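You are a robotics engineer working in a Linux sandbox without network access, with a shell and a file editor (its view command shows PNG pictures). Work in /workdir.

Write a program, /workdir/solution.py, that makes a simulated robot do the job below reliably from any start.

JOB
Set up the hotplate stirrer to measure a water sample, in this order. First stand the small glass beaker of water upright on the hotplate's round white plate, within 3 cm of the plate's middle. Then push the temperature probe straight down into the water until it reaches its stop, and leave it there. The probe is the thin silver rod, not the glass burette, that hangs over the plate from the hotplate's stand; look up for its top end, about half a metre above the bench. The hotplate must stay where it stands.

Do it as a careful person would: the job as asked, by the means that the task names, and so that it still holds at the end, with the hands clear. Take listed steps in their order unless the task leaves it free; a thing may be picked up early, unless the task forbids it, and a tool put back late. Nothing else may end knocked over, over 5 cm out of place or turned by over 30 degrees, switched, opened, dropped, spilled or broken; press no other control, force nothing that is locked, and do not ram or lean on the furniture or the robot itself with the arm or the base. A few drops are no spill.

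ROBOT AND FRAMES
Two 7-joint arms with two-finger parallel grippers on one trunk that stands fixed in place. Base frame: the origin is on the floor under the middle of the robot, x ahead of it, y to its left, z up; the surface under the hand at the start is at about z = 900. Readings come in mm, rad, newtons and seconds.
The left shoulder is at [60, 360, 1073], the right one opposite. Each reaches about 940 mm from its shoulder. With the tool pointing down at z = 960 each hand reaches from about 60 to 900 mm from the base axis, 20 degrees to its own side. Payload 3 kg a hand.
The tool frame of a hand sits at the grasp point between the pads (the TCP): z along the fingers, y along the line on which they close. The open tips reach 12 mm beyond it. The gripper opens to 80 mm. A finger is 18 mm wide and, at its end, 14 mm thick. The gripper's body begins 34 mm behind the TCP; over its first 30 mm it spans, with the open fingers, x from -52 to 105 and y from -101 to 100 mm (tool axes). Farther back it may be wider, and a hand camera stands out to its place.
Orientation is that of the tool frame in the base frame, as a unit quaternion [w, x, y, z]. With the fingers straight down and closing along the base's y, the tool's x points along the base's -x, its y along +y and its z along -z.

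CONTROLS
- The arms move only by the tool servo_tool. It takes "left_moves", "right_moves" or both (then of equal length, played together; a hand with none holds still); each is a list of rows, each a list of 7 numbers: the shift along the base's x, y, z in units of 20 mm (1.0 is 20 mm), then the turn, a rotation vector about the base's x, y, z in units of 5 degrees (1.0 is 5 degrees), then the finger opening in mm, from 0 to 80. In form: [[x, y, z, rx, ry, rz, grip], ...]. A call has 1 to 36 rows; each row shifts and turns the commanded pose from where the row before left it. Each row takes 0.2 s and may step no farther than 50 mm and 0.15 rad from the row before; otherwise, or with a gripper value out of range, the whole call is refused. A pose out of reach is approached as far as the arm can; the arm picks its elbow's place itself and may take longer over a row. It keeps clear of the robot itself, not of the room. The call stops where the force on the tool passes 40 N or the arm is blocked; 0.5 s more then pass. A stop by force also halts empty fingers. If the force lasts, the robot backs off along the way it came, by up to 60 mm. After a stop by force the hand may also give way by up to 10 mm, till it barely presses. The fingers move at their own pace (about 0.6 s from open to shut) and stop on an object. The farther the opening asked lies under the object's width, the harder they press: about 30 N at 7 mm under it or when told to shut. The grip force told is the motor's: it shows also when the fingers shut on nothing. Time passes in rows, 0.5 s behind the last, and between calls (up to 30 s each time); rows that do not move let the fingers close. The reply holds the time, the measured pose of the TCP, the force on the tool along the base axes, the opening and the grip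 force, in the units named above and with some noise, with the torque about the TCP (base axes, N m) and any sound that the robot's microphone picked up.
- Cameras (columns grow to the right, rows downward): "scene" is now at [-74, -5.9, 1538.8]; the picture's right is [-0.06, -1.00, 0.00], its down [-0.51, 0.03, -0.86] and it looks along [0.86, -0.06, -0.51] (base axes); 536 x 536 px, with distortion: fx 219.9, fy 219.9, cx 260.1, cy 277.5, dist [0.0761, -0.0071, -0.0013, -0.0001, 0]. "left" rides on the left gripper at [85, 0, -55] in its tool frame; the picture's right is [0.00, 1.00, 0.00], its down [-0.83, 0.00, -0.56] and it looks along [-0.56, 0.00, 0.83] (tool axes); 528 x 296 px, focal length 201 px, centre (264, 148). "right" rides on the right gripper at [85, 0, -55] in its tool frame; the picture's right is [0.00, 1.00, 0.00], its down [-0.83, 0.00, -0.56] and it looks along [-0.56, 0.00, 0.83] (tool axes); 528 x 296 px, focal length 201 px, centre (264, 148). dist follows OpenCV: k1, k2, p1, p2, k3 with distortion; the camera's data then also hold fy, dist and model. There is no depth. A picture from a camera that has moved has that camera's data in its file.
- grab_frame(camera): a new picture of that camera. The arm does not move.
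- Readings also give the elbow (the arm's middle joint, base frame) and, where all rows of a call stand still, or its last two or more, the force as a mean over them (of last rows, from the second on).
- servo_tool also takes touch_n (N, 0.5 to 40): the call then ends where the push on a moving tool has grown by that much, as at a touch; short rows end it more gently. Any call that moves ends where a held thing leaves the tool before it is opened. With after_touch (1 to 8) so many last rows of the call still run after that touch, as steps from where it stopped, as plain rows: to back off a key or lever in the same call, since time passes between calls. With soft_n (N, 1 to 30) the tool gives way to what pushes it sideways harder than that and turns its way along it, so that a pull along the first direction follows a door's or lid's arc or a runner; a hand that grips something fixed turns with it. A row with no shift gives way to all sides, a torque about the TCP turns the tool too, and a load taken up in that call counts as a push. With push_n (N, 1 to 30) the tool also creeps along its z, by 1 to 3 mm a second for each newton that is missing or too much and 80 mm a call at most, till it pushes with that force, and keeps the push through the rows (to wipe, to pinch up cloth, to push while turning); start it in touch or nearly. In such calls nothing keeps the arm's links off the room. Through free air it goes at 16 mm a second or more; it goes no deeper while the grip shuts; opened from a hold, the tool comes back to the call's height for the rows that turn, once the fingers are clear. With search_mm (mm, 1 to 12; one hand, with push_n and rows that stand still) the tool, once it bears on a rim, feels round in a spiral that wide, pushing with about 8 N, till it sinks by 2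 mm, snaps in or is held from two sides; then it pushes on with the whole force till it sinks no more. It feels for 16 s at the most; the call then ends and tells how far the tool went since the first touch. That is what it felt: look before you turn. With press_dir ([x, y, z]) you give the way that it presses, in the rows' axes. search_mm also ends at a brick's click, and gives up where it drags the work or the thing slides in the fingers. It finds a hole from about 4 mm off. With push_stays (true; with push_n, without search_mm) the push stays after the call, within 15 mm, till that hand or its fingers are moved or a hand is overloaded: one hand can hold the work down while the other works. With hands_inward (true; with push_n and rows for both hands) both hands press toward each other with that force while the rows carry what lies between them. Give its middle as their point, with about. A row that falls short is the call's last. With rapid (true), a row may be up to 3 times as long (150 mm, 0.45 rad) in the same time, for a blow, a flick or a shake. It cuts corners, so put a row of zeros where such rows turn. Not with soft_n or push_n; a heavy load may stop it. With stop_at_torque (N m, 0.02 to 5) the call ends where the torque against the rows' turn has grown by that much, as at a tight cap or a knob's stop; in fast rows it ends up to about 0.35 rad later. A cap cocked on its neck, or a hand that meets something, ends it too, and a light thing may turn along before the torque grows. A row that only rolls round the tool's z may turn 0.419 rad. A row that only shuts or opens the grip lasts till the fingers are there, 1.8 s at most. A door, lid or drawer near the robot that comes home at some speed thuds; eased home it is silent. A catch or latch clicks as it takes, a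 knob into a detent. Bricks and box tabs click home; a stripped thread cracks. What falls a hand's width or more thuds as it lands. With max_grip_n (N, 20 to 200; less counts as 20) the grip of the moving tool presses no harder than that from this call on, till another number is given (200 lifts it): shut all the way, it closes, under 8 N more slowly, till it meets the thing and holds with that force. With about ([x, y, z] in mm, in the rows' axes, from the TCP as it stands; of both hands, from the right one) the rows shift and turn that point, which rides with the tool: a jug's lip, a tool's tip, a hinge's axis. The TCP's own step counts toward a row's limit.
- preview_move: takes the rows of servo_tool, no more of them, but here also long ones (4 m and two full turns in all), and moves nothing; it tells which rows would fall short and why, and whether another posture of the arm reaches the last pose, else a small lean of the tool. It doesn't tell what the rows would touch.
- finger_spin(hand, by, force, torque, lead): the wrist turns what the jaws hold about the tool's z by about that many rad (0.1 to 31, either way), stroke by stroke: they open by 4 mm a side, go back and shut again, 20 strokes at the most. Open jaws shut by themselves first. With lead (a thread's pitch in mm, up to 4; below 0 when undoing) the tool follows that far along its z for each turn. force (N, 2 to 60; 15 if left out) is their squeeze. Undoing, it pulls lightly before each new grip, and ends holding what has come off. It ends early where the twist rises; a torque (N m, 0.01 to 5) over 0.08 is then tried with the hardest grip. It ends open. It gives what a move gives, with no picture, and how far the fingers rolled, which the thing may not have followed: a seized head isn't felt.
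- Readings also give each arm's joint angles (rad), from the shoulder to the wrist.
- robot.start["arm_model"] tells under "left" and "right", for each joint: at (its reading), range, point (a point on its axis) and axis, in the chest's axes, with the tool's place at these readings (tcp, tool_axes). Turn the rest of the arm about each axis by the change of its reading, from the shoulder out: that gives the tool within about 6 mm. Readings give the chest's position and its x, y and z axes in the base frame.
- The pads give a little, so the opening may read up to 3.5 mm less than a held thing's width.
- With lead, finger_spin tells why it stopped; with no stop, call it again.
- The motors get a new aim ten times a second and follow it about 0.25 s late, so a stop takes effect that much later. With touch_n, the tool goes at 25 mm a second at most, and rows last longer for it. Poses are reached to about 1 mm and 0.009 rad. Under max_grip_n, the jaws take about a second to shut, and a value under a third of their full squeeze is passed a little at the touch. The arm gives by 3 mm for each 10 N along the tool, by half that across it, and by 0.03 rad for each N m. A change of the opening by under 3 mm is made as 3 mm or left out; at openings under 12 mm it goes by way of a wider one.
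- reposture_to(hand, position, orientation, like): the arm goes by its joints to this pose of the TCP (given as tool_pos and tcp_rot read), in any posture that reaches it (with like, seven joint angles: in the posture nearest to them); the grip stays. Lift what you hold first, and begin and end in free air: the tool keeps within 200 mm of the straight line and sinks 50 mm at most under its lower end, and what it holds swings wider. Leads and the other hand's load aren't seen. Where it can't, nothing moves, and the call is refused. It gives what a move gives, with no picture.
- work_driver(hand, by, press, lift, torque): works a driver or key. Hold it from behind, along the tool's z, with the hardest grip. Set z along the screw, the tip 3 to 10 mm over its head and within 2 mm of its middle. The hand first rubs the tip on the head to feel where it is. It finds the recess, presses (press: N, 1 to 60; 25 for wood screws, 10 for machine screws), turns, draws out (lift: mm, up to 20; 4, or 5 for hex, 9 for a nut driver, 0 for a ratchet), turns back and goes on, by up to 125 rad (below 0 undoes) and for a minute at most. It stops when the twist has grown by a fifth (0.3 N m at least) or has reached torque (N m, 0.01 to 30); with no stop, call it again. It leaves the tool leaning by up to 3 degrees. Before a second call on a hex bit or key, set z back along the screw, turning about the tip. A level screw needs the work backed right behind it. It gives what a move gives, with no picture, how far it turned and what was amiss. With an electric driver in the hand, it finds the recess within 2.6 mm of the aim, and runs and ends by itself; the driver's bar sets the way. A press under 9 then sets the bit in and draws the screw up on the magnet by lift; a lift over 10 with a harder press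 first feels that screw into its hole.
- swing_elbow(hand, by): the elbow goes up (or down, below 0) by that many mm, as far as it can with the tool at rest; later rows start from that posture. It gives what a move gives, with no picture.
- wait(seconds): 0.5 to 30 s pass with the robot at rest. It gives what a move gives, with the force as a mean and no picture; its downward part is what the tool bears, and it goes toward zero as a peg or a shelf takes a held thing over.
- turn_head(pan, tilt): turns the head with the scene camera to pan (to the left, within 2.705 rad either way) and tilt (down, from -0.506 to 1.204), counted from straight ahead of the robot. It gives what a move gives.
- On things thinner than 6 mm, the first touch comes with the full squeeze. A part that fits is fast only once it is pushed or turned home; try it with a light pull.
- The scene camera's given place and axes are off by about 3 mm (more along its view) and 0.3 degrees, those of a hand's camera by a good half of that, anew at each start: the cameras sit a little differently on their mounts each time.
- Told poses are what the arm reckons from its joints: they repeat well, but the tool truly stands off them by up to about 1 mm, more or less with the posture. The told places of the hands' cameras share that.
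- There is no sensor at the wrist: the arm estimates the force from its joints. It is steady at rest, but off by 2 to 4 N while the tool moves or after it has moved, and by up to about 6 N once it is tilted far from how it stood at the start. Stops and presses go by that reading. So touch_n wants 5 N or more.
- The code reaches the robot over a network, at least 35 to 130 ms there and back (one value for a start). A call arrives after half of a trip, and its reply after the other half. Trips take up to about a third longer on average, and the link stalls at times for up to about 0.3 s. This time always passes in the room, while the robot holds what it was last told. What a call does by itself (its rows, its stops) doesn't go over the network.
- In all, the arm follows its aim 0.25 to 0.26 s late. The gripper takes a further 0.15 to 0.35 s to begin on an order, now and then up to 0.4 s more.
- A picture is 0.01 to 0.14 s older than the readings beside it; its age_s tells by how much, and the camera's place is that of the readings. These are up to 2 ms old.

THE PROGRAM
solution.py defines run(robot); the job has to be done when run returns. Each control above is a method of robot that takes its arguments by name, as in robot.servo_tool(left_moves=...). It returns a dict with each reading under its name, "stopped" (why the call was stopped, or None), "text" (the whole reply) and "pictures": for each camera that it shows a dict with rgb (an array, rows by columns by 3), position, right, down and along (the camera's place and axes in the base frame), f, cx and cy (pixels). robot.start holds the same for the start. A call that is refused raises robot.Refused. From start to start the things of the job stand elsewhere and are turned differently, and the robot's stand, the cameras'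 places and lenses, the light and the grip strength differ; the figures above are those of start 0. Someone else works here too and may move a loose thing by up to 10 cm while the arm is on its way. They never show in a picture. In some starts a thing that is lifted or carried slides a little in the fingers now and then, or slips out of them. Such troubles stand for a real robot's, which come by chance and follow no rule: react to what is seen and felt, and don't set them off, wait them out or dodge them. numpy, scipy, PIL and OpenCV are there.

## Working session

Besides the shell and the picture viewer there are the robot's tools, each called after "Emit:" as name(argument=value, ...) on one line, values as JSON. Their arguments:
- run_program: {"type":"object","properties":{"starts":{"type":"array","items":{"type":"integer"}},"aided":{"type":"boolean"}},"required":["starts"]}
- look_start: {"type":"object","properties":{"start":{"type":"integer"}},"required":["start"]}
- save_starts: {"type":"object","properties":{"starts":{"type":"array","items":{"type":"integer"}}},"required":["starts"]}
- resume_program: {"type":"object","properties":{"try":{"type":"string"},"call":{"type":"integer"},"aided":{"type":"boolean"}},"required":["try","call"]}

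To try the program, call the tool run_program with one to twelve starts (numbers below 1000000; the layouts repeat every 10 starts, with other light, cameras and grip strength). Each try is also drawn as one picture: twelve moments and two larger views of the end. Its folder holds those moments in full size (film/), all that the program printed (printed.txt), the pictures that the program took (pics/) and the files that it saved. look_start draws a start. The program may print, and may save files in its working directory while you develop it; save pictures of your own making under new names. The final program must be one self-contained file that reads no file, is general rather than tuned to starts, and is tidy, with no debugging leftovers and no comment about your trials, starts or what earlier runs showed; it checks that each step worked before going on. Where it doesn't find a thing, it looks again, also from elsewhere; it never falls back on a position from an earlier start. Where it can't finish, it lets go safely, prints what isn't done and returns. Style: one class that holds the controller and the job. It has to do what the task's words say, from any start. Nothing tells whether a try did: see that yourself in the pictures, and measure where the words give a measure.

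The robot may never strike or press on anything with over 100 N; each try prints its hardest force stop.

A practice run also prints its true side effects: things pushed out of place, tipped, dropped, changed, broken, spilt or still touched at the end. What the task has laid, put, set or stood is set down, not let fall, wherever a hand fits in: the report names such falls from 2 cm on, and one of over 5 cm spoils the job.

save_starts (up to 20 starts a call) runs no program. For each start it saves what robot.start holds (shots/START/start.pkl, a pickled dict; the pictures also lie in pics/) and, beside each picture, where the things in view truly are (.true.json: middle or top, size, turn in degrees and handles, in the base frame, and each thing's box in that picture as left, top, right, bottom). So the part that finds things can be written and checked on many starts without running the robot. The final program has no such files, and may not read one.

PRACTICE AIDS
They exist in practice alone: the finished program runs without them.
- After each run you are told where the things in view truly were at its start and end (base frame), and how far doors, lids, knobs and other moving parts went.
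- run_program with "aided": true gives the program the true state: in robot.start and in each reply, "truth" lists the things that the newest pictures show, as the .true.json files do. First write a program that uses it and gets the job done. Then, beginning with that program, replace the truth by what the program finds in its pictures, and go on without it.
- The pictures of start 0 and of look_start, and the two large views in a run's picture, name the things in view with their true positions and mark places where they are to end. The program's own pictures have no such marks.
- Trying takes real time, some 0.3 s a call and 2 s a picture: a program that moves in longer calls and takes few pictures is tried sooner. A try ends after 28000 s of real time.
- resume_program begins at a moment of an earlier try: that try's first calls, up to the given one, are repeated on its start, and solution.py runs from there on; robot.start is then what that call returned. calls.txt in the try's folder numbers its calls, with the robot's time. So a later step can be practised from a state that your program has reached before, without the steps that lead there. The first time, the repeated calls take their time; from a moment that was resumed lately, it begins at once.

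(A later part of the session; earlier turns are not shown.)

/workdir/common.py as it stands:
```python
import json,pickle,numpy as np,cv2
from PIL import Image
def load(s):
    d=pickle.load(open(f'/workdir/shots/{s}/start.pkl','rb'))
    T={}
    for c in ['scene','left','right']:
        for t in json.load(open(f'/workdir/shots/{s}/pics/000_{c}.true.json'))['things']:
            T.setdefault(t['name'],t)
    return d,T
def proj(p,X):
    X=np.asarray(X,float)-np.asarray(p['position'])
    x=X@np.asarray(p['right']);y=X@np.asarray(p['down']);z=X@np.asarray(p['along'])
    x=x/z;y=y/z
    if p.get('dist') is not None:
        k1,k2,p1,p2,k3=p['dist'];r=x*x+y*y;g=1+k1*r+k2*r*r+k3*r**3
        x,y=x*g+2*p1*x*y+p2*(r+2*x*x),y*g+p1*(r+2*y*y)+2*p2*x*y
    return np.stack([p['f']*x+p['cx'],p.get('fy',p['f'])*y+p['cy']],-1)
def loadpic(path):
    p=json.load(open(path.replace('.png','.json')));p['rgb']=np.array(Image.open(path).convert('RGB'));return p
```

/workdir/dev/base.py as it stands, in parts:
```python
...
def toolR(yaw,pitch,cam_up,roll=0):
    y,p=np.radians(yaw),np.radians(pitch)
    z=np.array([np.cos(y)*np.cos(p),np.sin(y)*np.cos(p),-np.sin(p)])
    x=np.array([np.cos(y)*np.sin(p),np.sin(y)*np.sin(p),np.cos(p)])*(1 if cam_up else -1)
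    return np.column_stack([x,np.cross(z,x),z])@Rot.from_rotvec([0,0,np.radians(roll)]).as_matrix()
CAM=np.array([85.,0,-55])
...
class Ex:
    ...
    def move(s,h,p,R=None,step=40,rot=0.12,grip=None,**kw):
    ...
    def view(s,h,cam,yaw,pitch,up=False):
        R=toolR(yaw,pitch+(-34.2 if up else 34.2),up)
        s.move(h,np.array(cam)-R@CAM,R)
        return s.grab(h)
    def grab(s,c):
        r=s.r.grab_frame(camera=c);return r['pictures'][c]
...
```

Emit:
run_program(starts=[0], aided=true)

```text
start 0: the program ran to its end; ended at 30 s after 34 calls; force stops 0; side effects: none; picture: runs/003_start0/film.png
truly, at the start (base frame, mm): small glass beaker middle [365.0, -55.0, 936.0], turned 82.0 degrees; round hot plate top [613.0, -79.0, 983.0], turned -90.0 degrees; temperature probe middle [630.0, -68.0, 1350.0], slid to 0.0 (shut 0.0, open 108.0); plastic stopper middle [545.0, 433.0, 1109.0], turned -90.0 degrees; burette middle [604.0, -77.0, 1278.0], turned -90.0 degrees; stoppered tube middle [545.0, 433.0, 1007.0], turned -90.0 degrees; burette valve middle [612.0, -96.0, 1150.0], turned to 0.0 degrees (shut 0.0, open 180.0); glass stopper middle [804.0, 303.0, 1097.0], turned -98.0 degrees; nozzle cap middle [519.0, 533.0, 1035.0], turned -40.0 degrees; heating mantle middle [605.0, -412.0, 974.0], turned -90.0 degrees; mantle knob middle [522.0, -453.0, 964.0], turned to 0.0 degrees (shut 0.0, open 270.0); round flask middle [413.0, -281.0, 1017.0], turned 123.0 degrees; glass stopper middle [816.0, 181.0, 1108.0], turned 110.0 degrees; volumetric flask middle [592.0, 359.0, 965.0], turned -8.0 degrees; volumetric flask middle [543.0, 358.0, 966.0], turned -42.0 degrees; volumetric flask middle [592.0, 275.0, 972.0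], turned -21.0 degrees
truly, at the end (base frame, mm): small glass beaker middle [365.0, -55.0, 936.0], turned 82.0 degrees; round hot plate top [613.0, -79.0, 983.0], turned -90.0 degrees; temperature probe middle [630.0, -68.0, 1350.0], slid to 0.0 (shut 0.0, open 108.0); burette valve middle [612.0, -96.0, 1150.0], turned to 0.0 degrees (shut 0.0, open 180.0); heat knob middle [483.0, -31.0, 951.0], turned to 0.0 degrees (shut 0.0, open 270.0); stir knob middle [483.0, -97.0, 951.0], turned to 0.0 degrees (shut 0.0, open 270.0); hotplate stirrer middle [589.0, -71.0, 1180.0], turned -90.0 degrees; hotplate power switch middle [548.0, -164.0, 930.0], turned to 0.0 degrees (shut 0.0, open 24.0); burette middle [604.0, -77.0, 1278.0], turned -90.0 degrees; small separating funnel middle [334.0, 73.0, 923.0], turned -93.0 degrees; round flask middle [413.0, -281.0, 1017.0], turned 123.0 degrees; pear funnel stopcock middle [277.0, 83.0, 910.0], turned to 90.0 degrees (shut 0.0, open 90.0); volumetric flask middle [527.0, 269.0, 970.0], turned 5.0 degrees; volumetric flask middle [474.0, 272.0, 969.0], turned -29.0 degrees; volumetric flask middle [592.0, 275.0, 972.0], turned -21.0 degrees; glass stopper middle [816.0, 181.0, 1108.0], turned 110.0 degrees
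truly, parts that move: temperature probe slides from 0 (shut) to 108 (open) mm: 0 at the start, 0 to 0 on the way, 0 at the end; burette valve turns from 0 (shut) to 180 (open) degrees: 0 at the start, 0 to 0 on the way, 0 at the end; mantle knob turns from 0 (shut) to 270 (open) degrees: 0 at the start, 0 to 0 on the way, 0 at the end; stir knob turns from 0 (shut) to 270 (open) degrees: 0 at the start, 0 to 0 on the way, 0 at the end; heat knob turns from 0 (shut) to 270 (open) degrees: 0 at the start, 0 to 0 on the way, 0 at the end; bench tap knob turns from 0 (shut) to 180 (open) degrees: 0 at the start, 0 to 0 on the way, 0 at the end; jet pump knob turns from 0 (shut) to 180 (open) degrees: 0 at the start, 0 to 0 on the way, 0 at the end; pear funnel stopcock turns from 0 (shut) to 90 (open) degrees: 90 at the start, 90 to 90 on the way, 90 at the end
.1, 1352.7] q [0.332, -0.291, -0.058, 1.913, 0.63, 0.991, -0.99] el [50.0, -368.1, 1398.9] F [-0.8, -0.4, -0.5] w 80.0 0.1 stop None
move err 0.9 t 6.8 right [579.3, -138.5, 1234.6] q [0.321, -0.25, -0.01, 2.094, 0.531, 0.88, -0.995] el [62.1, -360.0, 1399.9] F [0.3, 1.3, 0.1] w 80.0 0.1 stop None
move err 0.7 t 8.5 right [553.5, -113.9, 1235.6] q [0.169, -0.363, 0.262, 2.244, 0.23, 0.632, -0.216] el [18.9, -344.8, 1397.1] F [-1.2, -0.5, -0.9] w 80.0 0.1 stop None
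move err 1.5 t 9.7 right [550.1, -114.4, 1353.6] q [0.18, -0.428, 0.229, 2.091, 0.251, 0.679, -0.222] el [0.0, -352.1, 1394.1] F [-0.9, -0.6, -1.7] w 80.0 0.0 stop None
move err 0.8 t 10.9 right [551.2, -114.8, 1441.8] q [0.166, -0.367, 0.218, 1.81, 0.213, 0.901, -0.19] el [20.0, -348.9, 1397.0] F [0.3, 0.1, -2.0] w 80.0 0.0 stop None
move err 1.1 t 13.3 right [607.5, -149.2, 1442.5] q [0.262, 0.082, -0.166, 1.208, 0.798, 1.644, -1.239] el [167.2, -345.2, 1381.0] F [-0.4, -0.3, -1.1] w 80.0 0.1 stop None
move err 1.6 t 14.6 right [605.2, -149.8, 1352.8] q [0.279, -0.049, -0.141, 1.593, 0.78, 1.428, -1.395] el [127.2, -353.0, 1393.1] F [-0.4, 0.0, -1.4] w 80.0 0.1 stop None
move err 1.3 t 16.0 right [607.8, -148.7, 1205.2] q [0.297, -0.045, -0.093, 1.887, 0.649, 1.187, -1.497] el [126.8, -348.0, 1392.0] F [-0.5, 0.1, -0.1] w 80.0 0.1 stop None
move err 0.7 t 17.5 right [597.6, -256.6, 1304.9] q [0.194, -0.093, -0.206, 1.681, 0.599, 1.508, -1.524] el [112.9, -367.2, 1395.0] F [-0.6, 1.2, -1.2] w 80.0 0.1 stop None
move err 0.5 t 21.0 right [499.9, -399.6, 1400.3] q [-0.012, -0.194, -0.065, 1.417, -0.01, 1.916, -0.068] el [79.9, -365.8, 1398.9] F [0.2, 0.3, -0.7] w 80.0 0.1 stop None
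move err 0.3 t 22.6 left [450.1, 250.0, 1399.7] q [0.117, -0.311, 0.115, 1.532, 0.035, 1.915, 0.241] el [40.9, 352.9, 1398.9] F [0.8, 0.4, 0.1] w 80.0 0.2 stop None
move err 0.8 t 25.4 left [562.0, -29.1, 1442.9] q [0.332, -0.086, 0.284, 1.524, 0.178, 0.916, -0.213] el [102.0, 321.1, 1394.9] F [-0.4, 0.7, -0.7] w 80.0 0.1 stop None
move err 0.7 t 26.6 left [562.1, -28.3, 1352.2] q [0.342, -0.154, 0.278, 1.833, 0.246, 0.675, -0.281] el [80.9, 329.2, 1397.1] F [-0.3, 0.9, 0.4] w 80.0 0.1 stop None
move err 0.6 t 28.1 left [564.7, -30.1, 1205.5] q [0.342, -0.073, 0.3, 2.033, 0.19, 0.565, -0.265] el [104.0, 318.1, 1394.2] F [0.0, 0.9, 0.5] w 80.0 0.1 stop None
move err 0.8 t 29.5 left [518.9, -44.6, 1107.1] q [0.333, -0.016, 0.41, 2.131, -0.284, 0.623, 0.595] el [115.8, 306.0, 1390.1] F [0.7, 0.5, 1.3] w 80.0 0.1 stop None
```

```bash
cd /workdir; ls runs/003_start0 runs/003_start0/pics; head -c 2500 runs/003_start0/printed.txt; cat runs/003_start0/calls.txt | head -20
```

```text
runs/003_start0:
calls.txt
film
film.png
pics
printed.txt
solution.py

runs/003_start0/pics:
000_left.json
000_left.png
000_right.json
000_right.png
000_scene.json
000_scene.png
003_right.json
003_right.png
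006_right.json
006_right.png
007_scene.json
007_scene.png
009_right.json
009_right.png
011_right.json
011_right.png
013_right.json
013_right.png
016_right.json
016_right.png
018_right.json
018_right.png
020_right.json
020_right.png
023_right.json
023_right.png
024_scene.json
024_scene.png
026_right.json
026_right.png
031_left.json
031_left.png
033_left.json
033_left.png
036_left.json
036_left.png
038_left.json
038_left.png
039_scene.json
039_scene.png
<class 'list'> [{'name': 'small glass beaker', 'centre': [365.0, -55.0, 936.0], 'size': [54.0, 54.0, 71.0], 'yaw': 82.0, 'tilt': 0, 'foot_top_z': [900.0, 972.0]}, {'name': 'round hot plate', 'top': [613.0, -79.0, 983.0], 'size': [120.0, 120.0], 'yaw': -90.0}, {'name': 'temperature probe', 'centre': [630.0, -68.0, 1350.0], 'handles': [[630.0, -68.0, 1421.0]], 'moves': 'slides', 'axis': [0.0, 0.0, -1.0], 'now': 0.0, 'shut_open': [0.0, 108.0]}, {'name': 'plastic stopper', 'centre': [545.0, 433.0, 1109.0], 'size': [27.0, 26.0, 37.0], 'yaw': -90.0, 'tilt': 0, 'foot_top_z': [1091.0, 1128.0]}, {'name': 'burette', '
move err 0.5 t 1.4 right [500.0, -329.9, 1399.5] q [0.04, -0.197, 0.023, 1.422, 0.003, 1.913, 0.066] el [78.8, -357.0, 1398.9] F [-0.1, 0.9, -0.4] w 80.0 0.1 stop None
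time_s: 1.4
left_tool_pos: [572.8, 359.5, 1306.8]
left_tcp_rot: [0.0, 0.0, 1.0, 0.0]
left_wrist_force: [0.5, 0.0, 0.3]
left_wrist_torque: [-0.15, 0.1, -0.01]
left_gripper_width: 80.0
left_grip_force: 0.0
left_joint angles: [0.03, -0.101, -0.028, 1.58, -0.002, 1.663, 0.003]
left_elbow: [109.8, 361.1, 1395.9]
right_tool_pos: [500.0, -329.9, 1399.5]
right_tcp_rot: [0.001, 0.001, 1.0, -0.001]
right_wrist_force: [-0.1, 0.9, -0.4]
right_wrist_torque: [-0.02, -0.04, -0.04]
right_gripper_width: 80.0
right_grip_force: 0.1
right_joint angles: [0.04, -0.197, 0.023, 1.422, 0.003, 1.913, 0.066]
right_elbow: [78.8, -357.0, 1398.9]
right joints allow a turn about the tool's z of: [1.92, -3.665]
chest position: [0.2, -0.1, 1073.0]
chest axes: [[1.0, 0.0, -0.0002], [0.0, 1.0, 0.0001], [0.0002, -0.0001, 1.0]]
head pan, tilt: [-0.065, 0.532] ['stopped', 'text', 'time_s', 'left_tool_pos', 'left_tcp_rot', 'left_wrist_force', 'left_wrist_torque', 'left_gripper_width', 'left_grip_force', 'left_joint angles', 'left_elbow', 'right_tool_pos', 'right_tcp_rot', 'right_wrist_force', 'right_wrist_torque', 'right_gripper_width', 'right_grip_force', 'right_joint angles', 'right_elbow', "right joints allow a turn about the tool's z of", 'chest position', 'chest axes', 'head pan, tilt', 'truth', 'pictures'] dict_keys([])
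move err 0.4 t 4.1 right [552.7, -184.0, 1422.7] q [0.298, -0.34, -0.105, 1.778, 0.581, 1.185, -0.935] el [34.9, -377.1, 1398.3] F [-0.3, -1.4, -2.1] w 80.0 0.0 stop None
move err 0.4 t 5.4 right [577.2, -141.1, 1352.7] q [0.332, -0.291, -0.058, 1.913, 0.63, 0.991, -0.99] el [50.0, -368.1, 1398.9] F [-0.8, -0.4, -0.5] w 80.0 0.1 stop None
move err 0.9 t 6.8 right [579.3, -138.5, 1234.6] q [0.321, -0.25, 1 1.4 s servo_tool
2 4.1 s servo_tool
3 4.2 s grab_frame
4 5.4 s servo_tool
5 5.4 s grab_frame
6 5.5 s grab_frame
7 6.8 s servo_tool
8 6.9 s grab_frame
9 8.5 s servo_tool
10 8.6 s grab_frame
11 9.7 s servo_tool
12 9.8 s grab_frame
13 10.9 s servo_tool
14 11.0 s grab_frame
15 13.3 s servo_tool
16 13.4 s grab_frame
17 14.6 s servo_tool
18 14.6 s grab_frame
19 16.0 s servo_tool
20 16.1 s grab_frame
```

View /workdir/runs/003_start0/film.png

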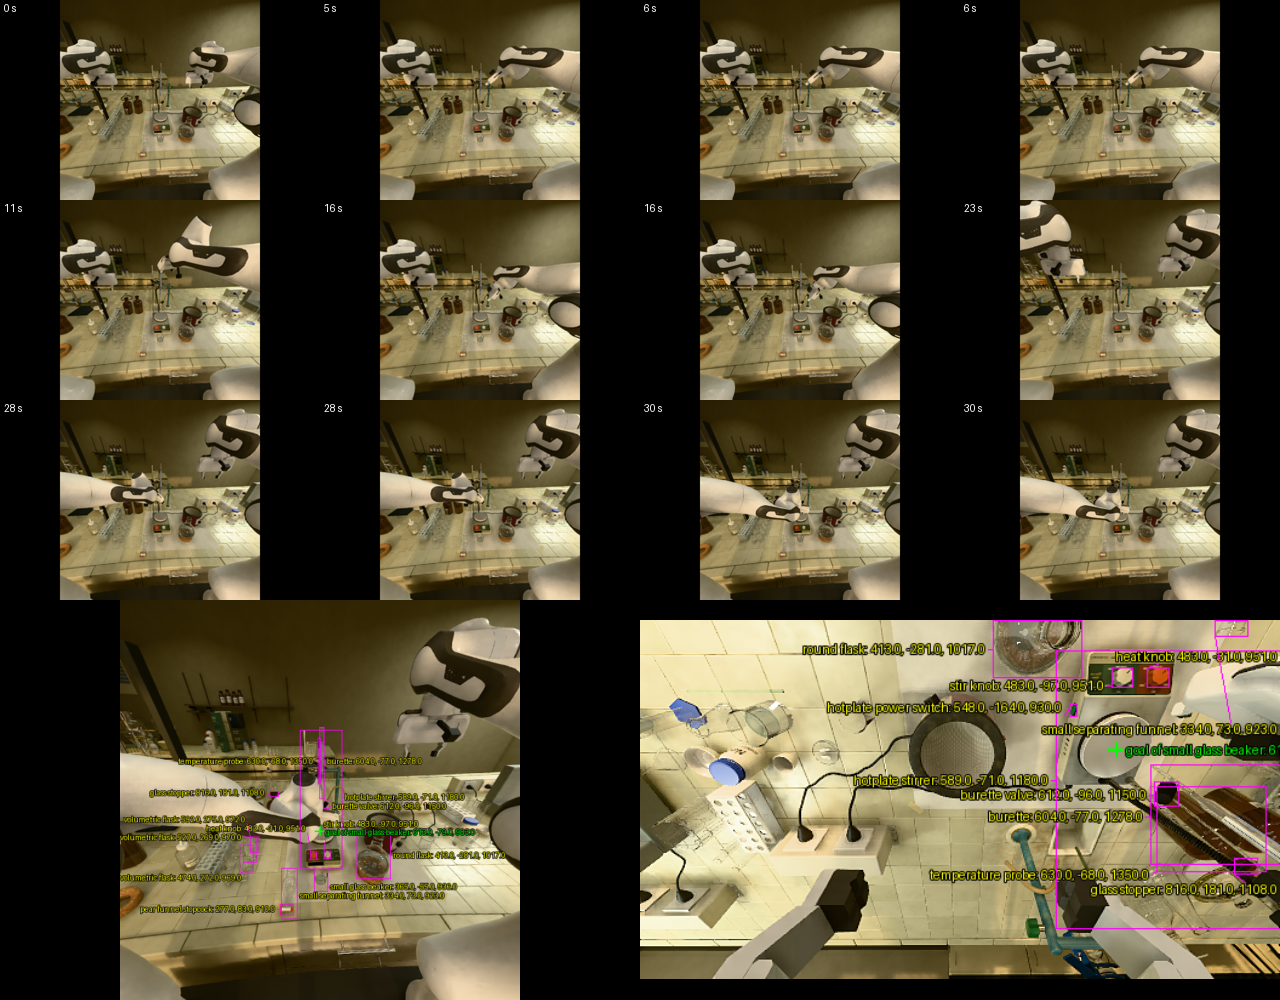

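```bash
cd /workdir; cat > sheet.py <<'E'
import sys,glob,cv2,numpy as np
from common import *
def sheet(files,out,cols=2,scale=1.5,flip=True):
    ims=[]
    for f in files:
        p=loadpic(f);im=p['rgb']
        if flip and p['down'][2]>0 and 'scene' not in f: im=im[::-1,::-1]
        im=cv2.resize(np.ascontiguousarray(im),None,fx=scale,fy=scale,interpolation=cv2.INTER_CUBIC)
        cv2.putText(im,'/'.join(f.split('/')[-3::2]),(5,15),0,0.5,(255,255,0),1);ims.append(im)
    h=max(i.shape[0] for i in ims);w=max(i.shape[1] for i in ims)
    ims=[np.pad(i,((0,h-i.shape[0]),(0,w-i.shape[1]),(0,0))) for i in ims]
    while len(ims)%cols: ims.append(ims[0]*0)
    Image.fromarray(np.vstack([np.hstack(ims[i:i+cols]) for i in range(0,len(ims),cols)])).save(out)
if __name__=='__main__':
    sheet(sys.argv[4:],sys.argv[1],int(sys.argv[2]),float(sys.argv[3]))
E
R=runs/003_start0/pics; python3 sheet.py pics/a.png 2 1.7 $R/{003,006,009,018,020,023}_right.png;  python3 sheet.py pics/b.png 2 1.7 $R/{013,016}_right.png $R/{031,033,036,038}_left.png
```

```text
(no output)
```

View /workdir/pics/a.png

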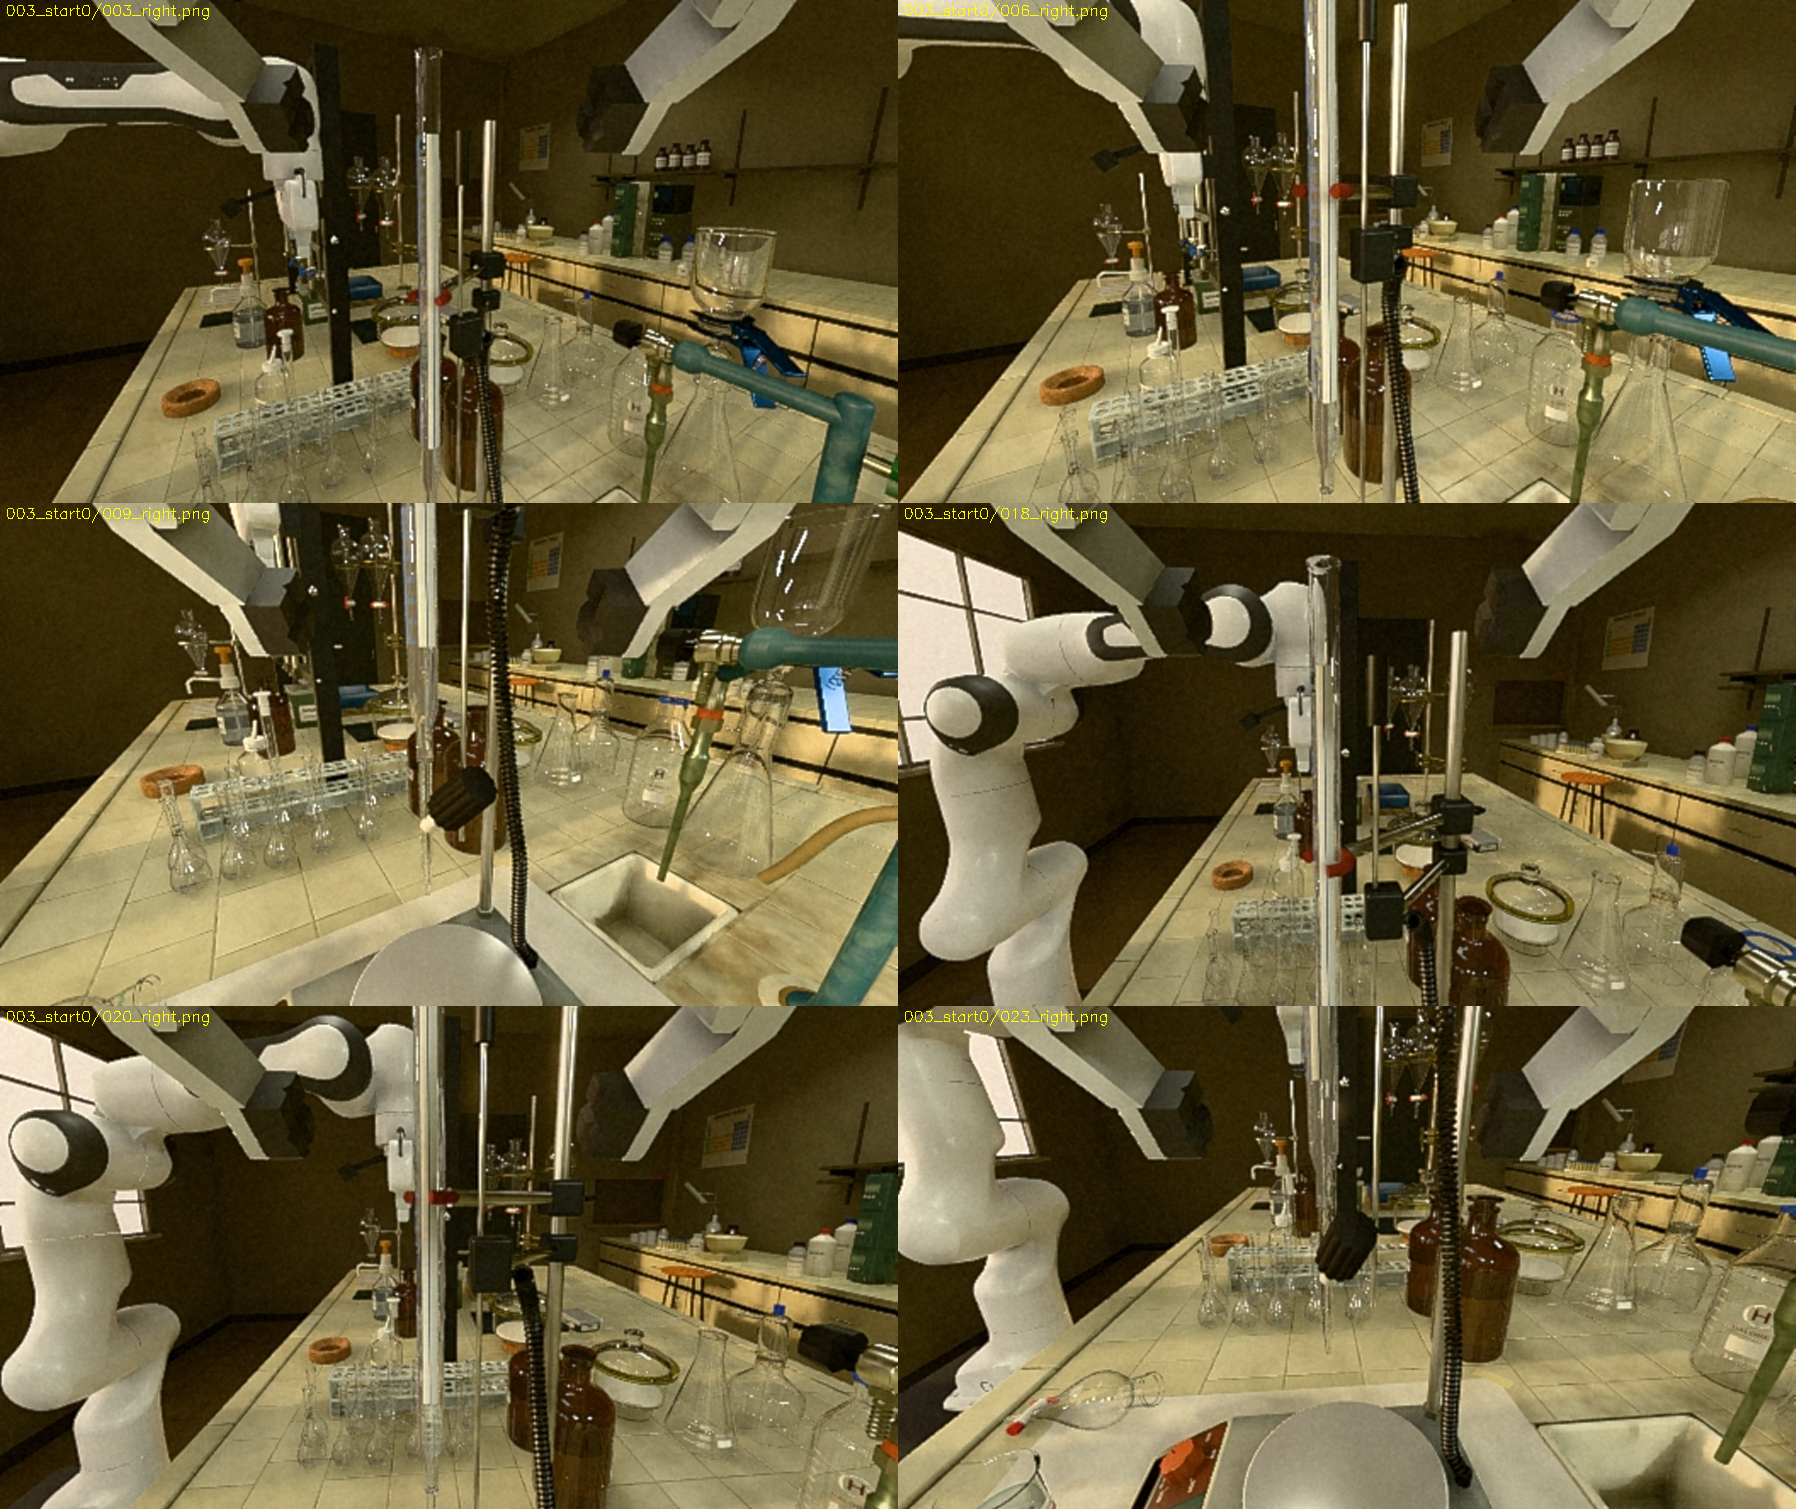

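View /workdir/pics/b.png

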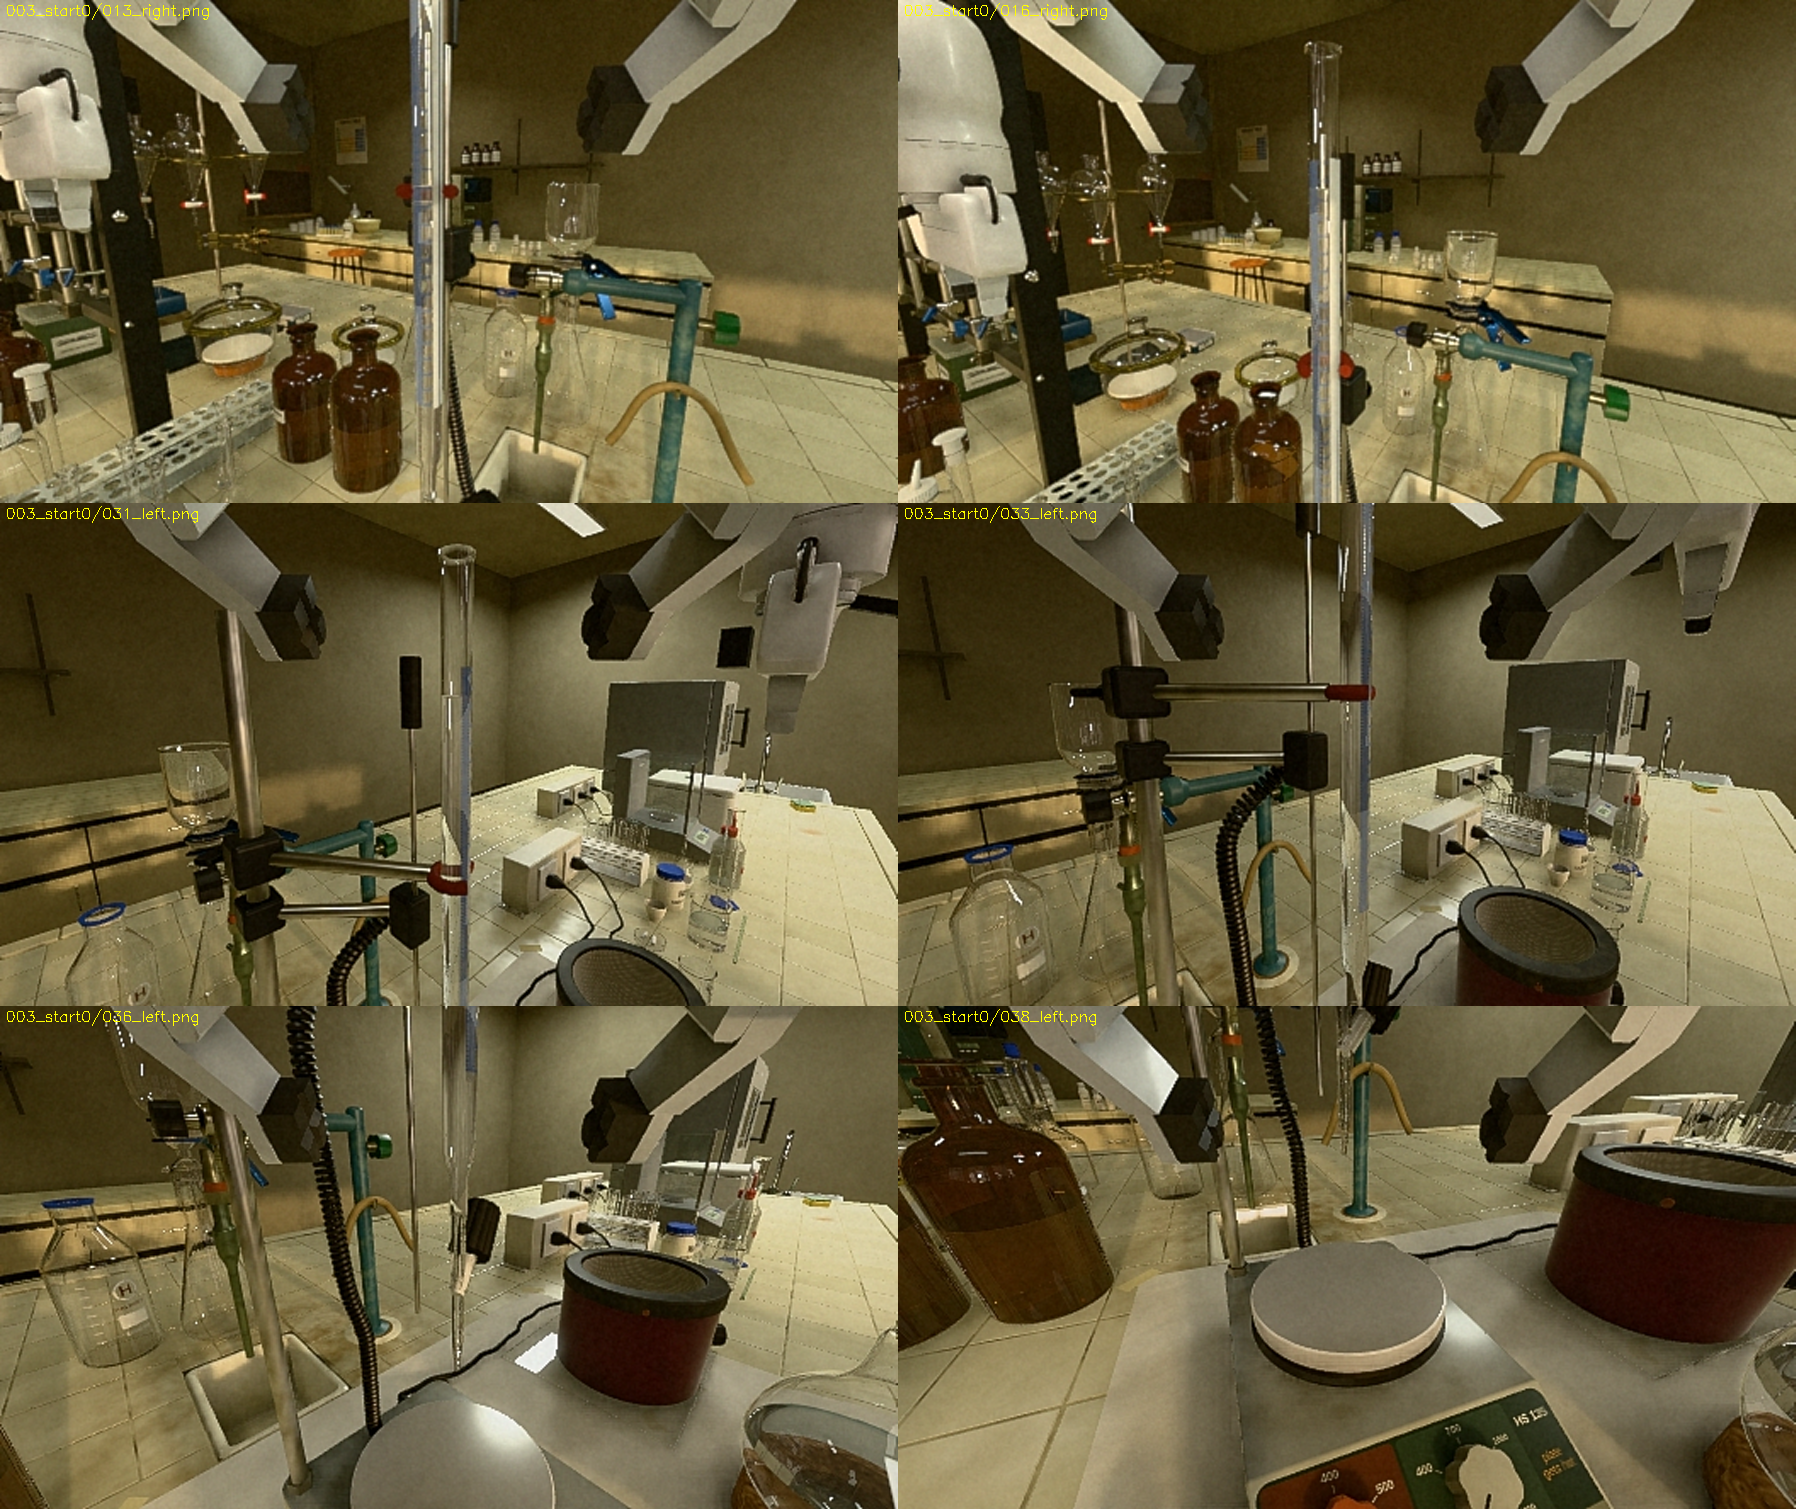

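```bash
cd /workdir; cat > tri.py <<'E'
from common import *
R='runs/003_start0/pics/'
def ray(p,u,v):
    d=np.array(p['right'])*(u-p['cx'])/p['f']+np.array(p['down'])*(v-p['cy'])/p['f']+np.array(p['along']);return np.array(p['position']),d/np.linalg.norm(d)
A={'003_right':(0,0),'006_right':(1,0),'009_right':(0,1),'018_right':(1,1),'020_right':(0,2),'023_right':(1,2),'013_right':(0,0),'016_right':(1,0),'031_left':(0,1),'033_left':(1,1),'036_left':(0,2),'038_left':(1,2)}
def tri(name,obs):
    M=np.zeros((3,3));b=np.zeros(3);rs=[]
    for k,(x,y) in obs.items():
        p=loadpic(R+k+'.png');c,r=A[k]
        u=528-(x-c*898)/1.7;v=296-(y-r*503)/1.7
        o,d=ray(p,u,v);P=np.eye(3)-np.outer(d,d);M+=P;b+=P@o;rs.append((o,P))
    X=np.linalg.solve(M,b);print(name,X.round(1),'rel',(X-[613,-79,0]).round(1),[round(np.linalg.norm(P@(X-o)),1) for o,P in rs])
tri('handle top',{'018_right':(1374,657),'031_left':(410,657),'003_right':(460,131)})
tri('handle bot',{'018_right':(1375,726),'031_left':(411,728),'003_right':(461,185),'020_right':(485,1043),'033_left':(1307,533),'006_right':(1367,40)})
tri('burette top',{'018_right':(1324,560),'031_left':(457,550),'003_right':(428,50),'016_right':(1324,45)})
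tri('burette tip',{'036_left':(458,1368),'009_right':(429,893),'023_right':(1328,1355),'038_left':(1343,1153)})
tri('probe tip',{'036_left':(417,1313),'038_left':(1321,1096),'023_right':(1373,1290)})
tri('stand top',{'018_right':(1459,632),'003_right':(490,121),'006_right':(1401,4),'031_left':(229,607)})
tri('stand foot',{'009_right':(486,910),'036_left':(299,1482),'038_left':(1237,1272),'023_right':(1433,1408)})
tri('red clamp',{'018_right':(1328,860),'031_left':(453,879),'033_left':(1356,692),'020_right':(430,1197),'006_right':(1322,191)})
tri('boss up',{'018_right':(1452,815),'031_left':(253,857),'033_left':(1138,692),'020_right':(567,1197)})
tri('boss low',{'018_right':(1449,858),'031_left':(260,913),'033_left':(1143,759),'020_right':(560,1247)})
tri('block top',{'018_right':(1381,887),'031_left':(414,890),'033_left':(1311,734),'020_right':(483,1237)})
tri('block mid',{'018_right':(1385,912),'031_left':(410,915),'033_left':(1306,760),'020_right':(490,1264)})
tri('valve',{'009_right':(465,797),'036_left':(483,1230),'023_right':(1345,1245)})
tri('cable mid',{'009_right':(503,700),'036_left':(335,1220)})
tri('cable foot',{'009_right':(531,962),'023_right':(1462,1480)})
tri('jet knob',{'018_right':(1715,942),'020_right':(835,1350),'006_right':(1557,296),'013_right':(520,277)})
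tri('tap top',{'003_right':(857,400),'013_right':(690,285),'031_left':(367,824)})
E
python3 tri.py
python3 - <<'E'
import json,glob
T={}
for s in [0,10]:
  for f in glob.glob(f'/workdir/shots/{s}/pics/*.true.json'):
    for t in json.load(open(f))['things']: T[(t['name'],tuple(t.get('centre',t.get('top'))))]=t
for k,t in T.items(): print(k,t.get('size'),t.get('foot_top_z'))
E
```

```text
handle top [ 628.4  -68.1 1438.7] rel [  15.4   10.9 1438.7] [np.float64(0.1), np.float64(0.6), np.float64(0.6)]
handle bot [ 629.5  -69.1 1404. ] rel [  16.5    9.9 1404. ] [np.float64(0.8), np.float64(0.9), np.float64(0.6), np.float64(0.9), np.float64(0.7), np.float64(1.2)]
burette top [ 602.7  -73.8 1481.7] rel [ -10.3    5.2 1481.7] [np.float64(0.7), np.float64(1.0), np.float64(0.4), np.float64(0.9)]
burette tip [ 602.7  -73.9 1076.3] rel [ -10.3    5.1 1076.3] [np.float64(0.7), np.float64(1.1), np.float64(1.7), np.float64(0.7)]
probe tip [ 628.4  -66.7 1106.4] rel [  15.4   12.3 1106.4] [np.float64(1.8), np.float64(4.8), np.float64(6.3)]
stand top [ 696.3   -9.6 1462.1] rel [  83.3   69.4 1462.1] [np.float64(0.7), np.float64(0.4), np.float64(0.9), np.float64(0.4)]
stand foot [698.4  -7.2 960.6] rel [ 85.4  71.8 960.6] [np.float64(0.7), np.float64(0.6), np.float64(1.7), np.float64(1.5)]
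red clamp [ 602.4  -72.2 1330.5] rel [ -10.6    6.8 1330.5] [np.float64(0.6), np.float64(1.1), np.float64(1.0), np.float64(0.6), np.float64(0.5)]
boss up [ 699.9   -9.8 1330.3] rel [  86.9   69.2 1330.3] [np.float64(1.8), np.float64(1.4), np.float64(0.7), np.float64(2.5)]
boss low [ 698.5   -9.1 1295.1] rel [  85.5   69.9 1295.1] [np.float64(0.8), np.float64(0.5), np.float64(0.2), np.float64(1.1)]
block top [ 631.9  -70.4 1310.4] rel [  18.9    8.6 1310.4] [np.float64(1.5), np.float64(0.7), np.float64(1.2), np.float64(1.2)]
block mid [ 635.2  -69.7 1295. ] rel [  22.2    9.3 1295. ] [np.float64(0.6), np.float64(0.5), np.float64(0.1), np.float64(0.5)]
valve [ 610.4  -99.8 1151.7] rel [  -2.6  -20.8 1151.7] [np.float64(1.4), np.float64(2.0), np.float64(0.7)]
cable mid [ 672.5  -44.2 1170.2] rel [  59.5   34.8 1170.2] [np.float64(15.4), np.float64(15.4)]
cable foot [698.7 -74.  959.4] rel [ 85.7   5.  959.4] [np.float64(0.6), np.float64(0.6)]
jet knob [ 934.7  -13.4 1209. ] rel [ 321.7   65.6 1209. ] [np.float64(0.5), np.float64(1.2), np.float64(2.1), np.float64(0.4)]
tap top [ 922.9 -215.8 1229. ] rel [ 309.9 -136.8 1229. ] [np.float64(2.2), np.float64(2.2), np.float64(1.2)]
('small glass beaker', (365.0, -55.0, 936.0)) [54.0, 54.0, 71.0] [900.0, 972.0]
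('round hot plate', (613.0, -79.0, 983.0)) [120.0, 120.0] None
('temperature probe', (630.0, -68.0, 1350.0)) None None
('plastic stopper', (545.0, 433.0, 1109.0)) [27.0, 26.0, 37.0] [1091.0, 1128.0]
('burette', (604.0, -77.0, 1278.0)) [26.0, 19.0, 404.0] [1076.0, 1480.0]
('stoppered tube', (545.0, 433.0, 1007.0)) [19.0, 19.0, 200.0] [907.0, 1107.0]
('burette valve', (612.0, -96.0, 1150.0)) None None
('glass stopper', (804.0, 303.0, 1097.0)) [49.0, 48.0, 30.0] [1082.0, 1111.0]
('nozzle cap', (519.0, 533.0, 1035.0)) [38.0, 38.0, 49.0] [1010.0, 1060.0]
('heating mantle', (605.0, -412.0, 974.0)) [192.0, 174.0, 137.0] [905.0, 1042.0]
('mantle knob', (522.0, -453.0, 964.0)) None None
('round flask', (413.0, -281.0, 1017.0)) [131.0, 128.0, 202.0] [916.0, 1118.0]
('glass stopper', (816.0, 181.0, 1108.0)) [49.0, 48.0, 30.0] [1093.0, 1122.0]
('volumetric flask', (592.0, 359.0, 965.0)) [44.0, 44.0, 130.0] [900.0, 1030.0]
('volumetric flask', (543.0, 358.0, 966.0)) [44.0, 44.0, 131.0] [900.0, 1031.0]
('volumetric flask', (592.0, 275.0, 972.0)) [43.0, 43.0, 143.0] [900.0, 1043.0]
```

```bash
cd /workdir; cat > dev/ex2.py <<'E'
def run(robot):
    e=Ex(robot)
    recs=[]
    def g(c):
        p=e.grab(c);recs.append((c,{k:v for k,v in e.last.items() if k not in('pictures','truth')}))
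        print('pose right',e.last['right_tool_pos'],e.last['right_tcp_rot'])
    e.move('right',[380,-150,1280],toolR(0,90,False))
    R=toolR(-90,34.2,False)
    e.move('left',np.array([380,150,1340])-R@CAM,R)
    g('left')
    e.move('right',[380,-150,1280],toolR(45,90,False));g('left')
    e.move('right',[380,-150,1280],toolR(90,90,False));g('left')
    e.move('right',[380,-150,1280],toolR(0,90,False),grip=0);robot.wait(seconds=1);g('left')
    e.move('left',np.array([380,20,1290])-R@CAM,R);g('left');g('right')
    e.move('left',np.array([380,60,1290])-R@CAM,R)
    e.move('right',[380,-150,1280],toolR(90,90,False));g('left')
    e.move('left',[450,330,1350],toolR(0,90,False))
    e.move('right',[380,-150,1280],toolR(0,90,False),grip=80)
    B=np.array([365,-55,936.])
    for d,pitch in [(300,55.8),(200,55.8),(150,55.8),(150,35),(200,25)]:
        v=np.array([np.cos(np.radians(pitch)),0,-np.sin(np.radians(pitch))])
        e.view('right',B-d*v,0,pitch)
    pickle.dump(recs,open('recs.pkl','wb'))
E
cat dev/base.py dev/ex2.py > solution.py
```

```text
(no output)
```

Emit:
run_program(starts=[0])

```text
start 0: the program ran to its end; ended at 34 s after 28 calls; force stops 0; side effects: none; picture: runs/004_start0/film.png
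truly, at the start (base frame, mm): small glass beaker middle [365.0, -55.0, 936.0], turned 82.0 degrees; round hot plate top [613.0, -79.0, 983.0], turned -90.0 degrees; temperature probe middle [630.0, -68.0, 1350.0], slid to 0.0 (shut 0.0, open 108.0); plastic stopper middle [545.0, 433.0, 1109.0], turned -90.0 degrees; burette middle [604.0, -77.0, 1278.0], turned -90.0 degrees; stoppered tube middle [545.0, 433.0, 1007.0], turned -90.0 degrees; burette valve middle [612.0, -96.0, 1150.0], turned to 0.0 degrees (shut 0.0, open 180.0); glass stopper middle [804.0, 303.0, 1097.0], turned -98.0 degrees; nozzle cap middle [519.0, 533.0, 1035.0], turned -40.0 degrees; heating mantle middle [605.0, -412.0, 974.0], turned -90.0 degrees; mantle knob middle [522.0, -453.0, 964.0], turned to 0.0 degrees (shut 0.0, open 270.0); round flask middle [413.0, -281.0, 1017.0], turned 123.0 degrees; glass stopper middle [816.0, 181.0, 1108.0], turned 110.0 degrees; volumetric flask middle [592.0, 359.0, 965.0], turned -8.0 degrees; volumetric flask middle [543.0, 358.0, 966.0], turned -42.0 degrees; volumetric flask middle [592.0, 275.0, 972.0], turned -21.0 degrees
truly, at the end (base frame, mm): small glass beaker middle [365.0, -55.0, 936.0], turned 82.0 degrees; round hot plate top [613.0, -79.0, 983.0], turned -90.0 degrees; temperature probe middle [630.0, -68.0, 1350.0], slid to 0.0 (shut 0.0, open 108.0); small separating funnel middle [334.0, 73.0, 923.0], turned -93.0 degrees; pear funnel stopcock middle [277.0, 83.0, 910.0], turned to 90.0 degrees (shut 0.0, open 90.0); heat knob middle [483.0, -31.0, 951.0], turned to 0.0 degrees (shut 0.0, open 270.0); stir knob middle [483.0, -97.0, 951.0], turned to 0.0 degrees (shut 0.0, open 270.0); round flask middle [413.0, -281.0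, 1017.0], turned 123.0 degrees; plastic stopper middle [545.0, 433.0, 1109.0], turned -90.0 degrees; cork ring top [413.0, -281.0, 919.0], turned -90.0 degrees; top stirrer drawer unit drawer middle [432.0, -200.0, 779.0], slid to 0.0 (shut 0.0, open 475.0); hotplate stirrer middle [589.0, -71.0, 1180.0], turned -90.0 degrees; burette valve middle [612.0, -96.0, 1150.0], turned to 0.0 degrees (shut 0.0, open 180.0); volumetric flask middle [418.0, 276.0, 967.0], turned -3.0 degrees; stoppered tube middle [545.0, 433.0, 1007.0], turned -90.0 degrees; volumetric flask middle [474.0, 272.0, 969.0], turned -29.0 degrees
truly, parts that move: temperature probe slides from 0 (shut) to 108 (open) mm: 0 at the start, 0 to 0 on the way, 0 at the end; burette valve turns from 0 (shut) to 180 (open) degrees: 0 at the start, 0 to 0 on the way, 0 at the end; mantle knob turns from 0 (shut) to 270 (open) degrees: 0 at the start, 0 to 0 on the way, 0 at the end; stir knob turns from 0 (shut) to 270 (open) degrees: 0 at the start, 0 to 0 on the way, 0 at the end; heat knob turns from 0 (shut) to 270 (open) degrees: 0 at the start, 0 to 0 on the way, 0 at the end; hotplate power switch turns from 0 (shut) to 24 (open) degrees: 0 at the start, 0 to 0 on the way, 0 at the end; pear funnel stopcock turns from 0 (shut) to 90 (open) degrees: 90 at the start, 90 to 90 on the way, 90 at the end; top stirrer drawer unit drawer slides from 0 (shut) to 475 (open) mm: 0 at the start, 0 to 0 on the way, 0 at the end
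0.155, 2.047, 0.079, 1.62, -0.288] el [-28.1, -378.9, 1387.0] F [0.6, 0.6, 0.8] w 80.0 0.1 stop None
pose right [379.4, -150.0, 1280.3] [-0.001, -0.384, 0.924, 0.001]
move err 0.7 t 9.8 right [380.1, -150.3, 1280.6] q [0.525, -0.52, 0.038, 2.046, 0.019, 1.616, -1.012] el [-14.9, -400.0, 1388.0] F [0.0, 0.1, -0.2] w 80.0 0.0 stop None
pose right [380.1, -150.3, 1280.6] [0.001, 0.708, -0.706, 0.0]
move err 0.6 t 13.3 right [380.3, -150.4, 1280.3] q [0.183, -0.546, 0.279, 2.042, 0.136, 1.628, 0.44] el [-38.9, -355.0, 1383.9] F [0.4, 0.2, -1.4] w 0.0 23.7 stop None
pose right [380.3, -150.4, 1280.3] [0.001, 0.003, 1.0, -0.004]
move err 7.0 t 16.3 left [381.2, -67.9, 1333.7] q [0.679, -0.426, 0.082, 2.135, 0.955, 0.871, -1.227] el [13.3, 390.0, 1394.9] F [1.4, 12.4, 5.8] w 80.0 0.0 stop None
pose right [380.8, -153.9, 1277.8] [0.0, 0.003, 1.0, 0.004]
pose right [380.8, -153.9, 1277.8] [0.0, 0.003, 1.0, 0.004]
move err 7.1 t 17.3 left [378.4, -38.0, 1324.4] q [0.663, -0.483, 0.049, 2.189, 0.922, 0.932, -1.246] el [-0.9, 402.0, 1391.0] F [-0.8, 0.1, 0.0] w 80.0 0.1 stop None
move err 0.5 t 20.7 right [380.2, -150.4, 1280.2] q [0.524, -0.52, 0.038, 2.047, 0.021, 1.614, -1.014] el [-16.0, -399.9, 1387.9] F [0.2, -0.1, -0.1] w 0.0 23.3 stop None
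pose right [380.2, -150.4, 1280.2] [0.0, 0.708, -0.706, -0.001]
move err 1.1 t 24.3 left [450.7, 329.2, 1349.7] q [-0.019, -0.421, 0.066, 1.778, 0.033, 1.787, 0.047] el [6.0, 354.1, 1395.1] F [-1.3, -1.4, -0.6] w 80.0 0.0 stop None
move err 0.4 t 27.7 right [380.3, -150.2, 1280.1] q [0.187, -0.546, 0.274, 2.046, 0.143, 1.625, 0.431] el [-39.0, -356.0, 1384.1] F [0.4, -0.6, -0.4] w 80.0 0.1 stop None
move err 0.5 t 29.5 right [281.0, -55.3, 1129.1] q [0.319, -0.668, 0.517, 2.463, 0.323, 1.293, 0.646] el [-85.3, -365.0, 1366.1] F [0.0, 1.2, 0.6] w 80.0 0.1 stop None
move err 0.4 t 30.7 right [337.4, -55.2, 1046.1] q [0.241, -0.45, 0.564, 2.529, 0.279, 1.019, 0.606] el [-23.1, -334.9, 1388.1] F [-0.5, 1.1, 0.4] w 80.0 0.0 stop None
move err 0.7 t 31.7 right [365.7, -54.3, 1004.8] q [0.188, -0.307, 0.592, 2.532, 0.223, 0.878, 0.62] el [21.1, -321.0, 1394.8] F [0.1, 0.7, -0.3] w 80.0 0.1 stop None
move err 0.9 t 33.2 right [342.0, -55.1, 1001.1] q [0.192, -0.52, 0.754, 2.763, 0.12, 0.546, 0.824] el [-54.0, -325.1, 1377.0] F [0.5, -0.5, 0.0] w 80.0 0.1 stop None
move err 1.1 t 34.2 right [286.0, -55.2, 1016.5] q [0.325, -0.773, 0.852, 2.882, 0.148, 0.564, 0.974] el [-132.0, -359.1, 1336.9] F [0.9, -0.1, -0.7] w 80.0 0.1 stop None
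```

```bash
cd /workdir; R=runs/004_start0/pics; ls $R/*.png runs/004_start0; python3 sheet.py pics/a.png 2 1.7 $(ls $R/*_left.png | tail -n +2);  python3 sheet.py pics/b.png 2 1.7 $(ls $R/*_right.png | tail -n +2)
```

```text
runs/004_start0/pics/000_left.png
runs/004_start0/pics/000_right.png
runs/004_start0/pics/000_scene.png
runs/004_start0/pics/004_left.png
runs/004_start0/pics/006_left.png
runs/004_start0/pics/008_left.png
runs/004_start0/pics/012_left.png
runs/004_start0/pics/014_left.png
runs/004_start0/pics/015_right.png
runs/004_start0/pics/019_left.png
runs/004_start0/pics/024_right.png
runs/004_start0/pics/026_right.png
runs/004_start0/pics/028_right.png
runs/004_start0/pics/031_right.png
runs/004_start0/pics/033_right.png

runs/004_start0:
calls.txt
film
film.png
pics
printed.txt
recs.pkl
solution.py
```

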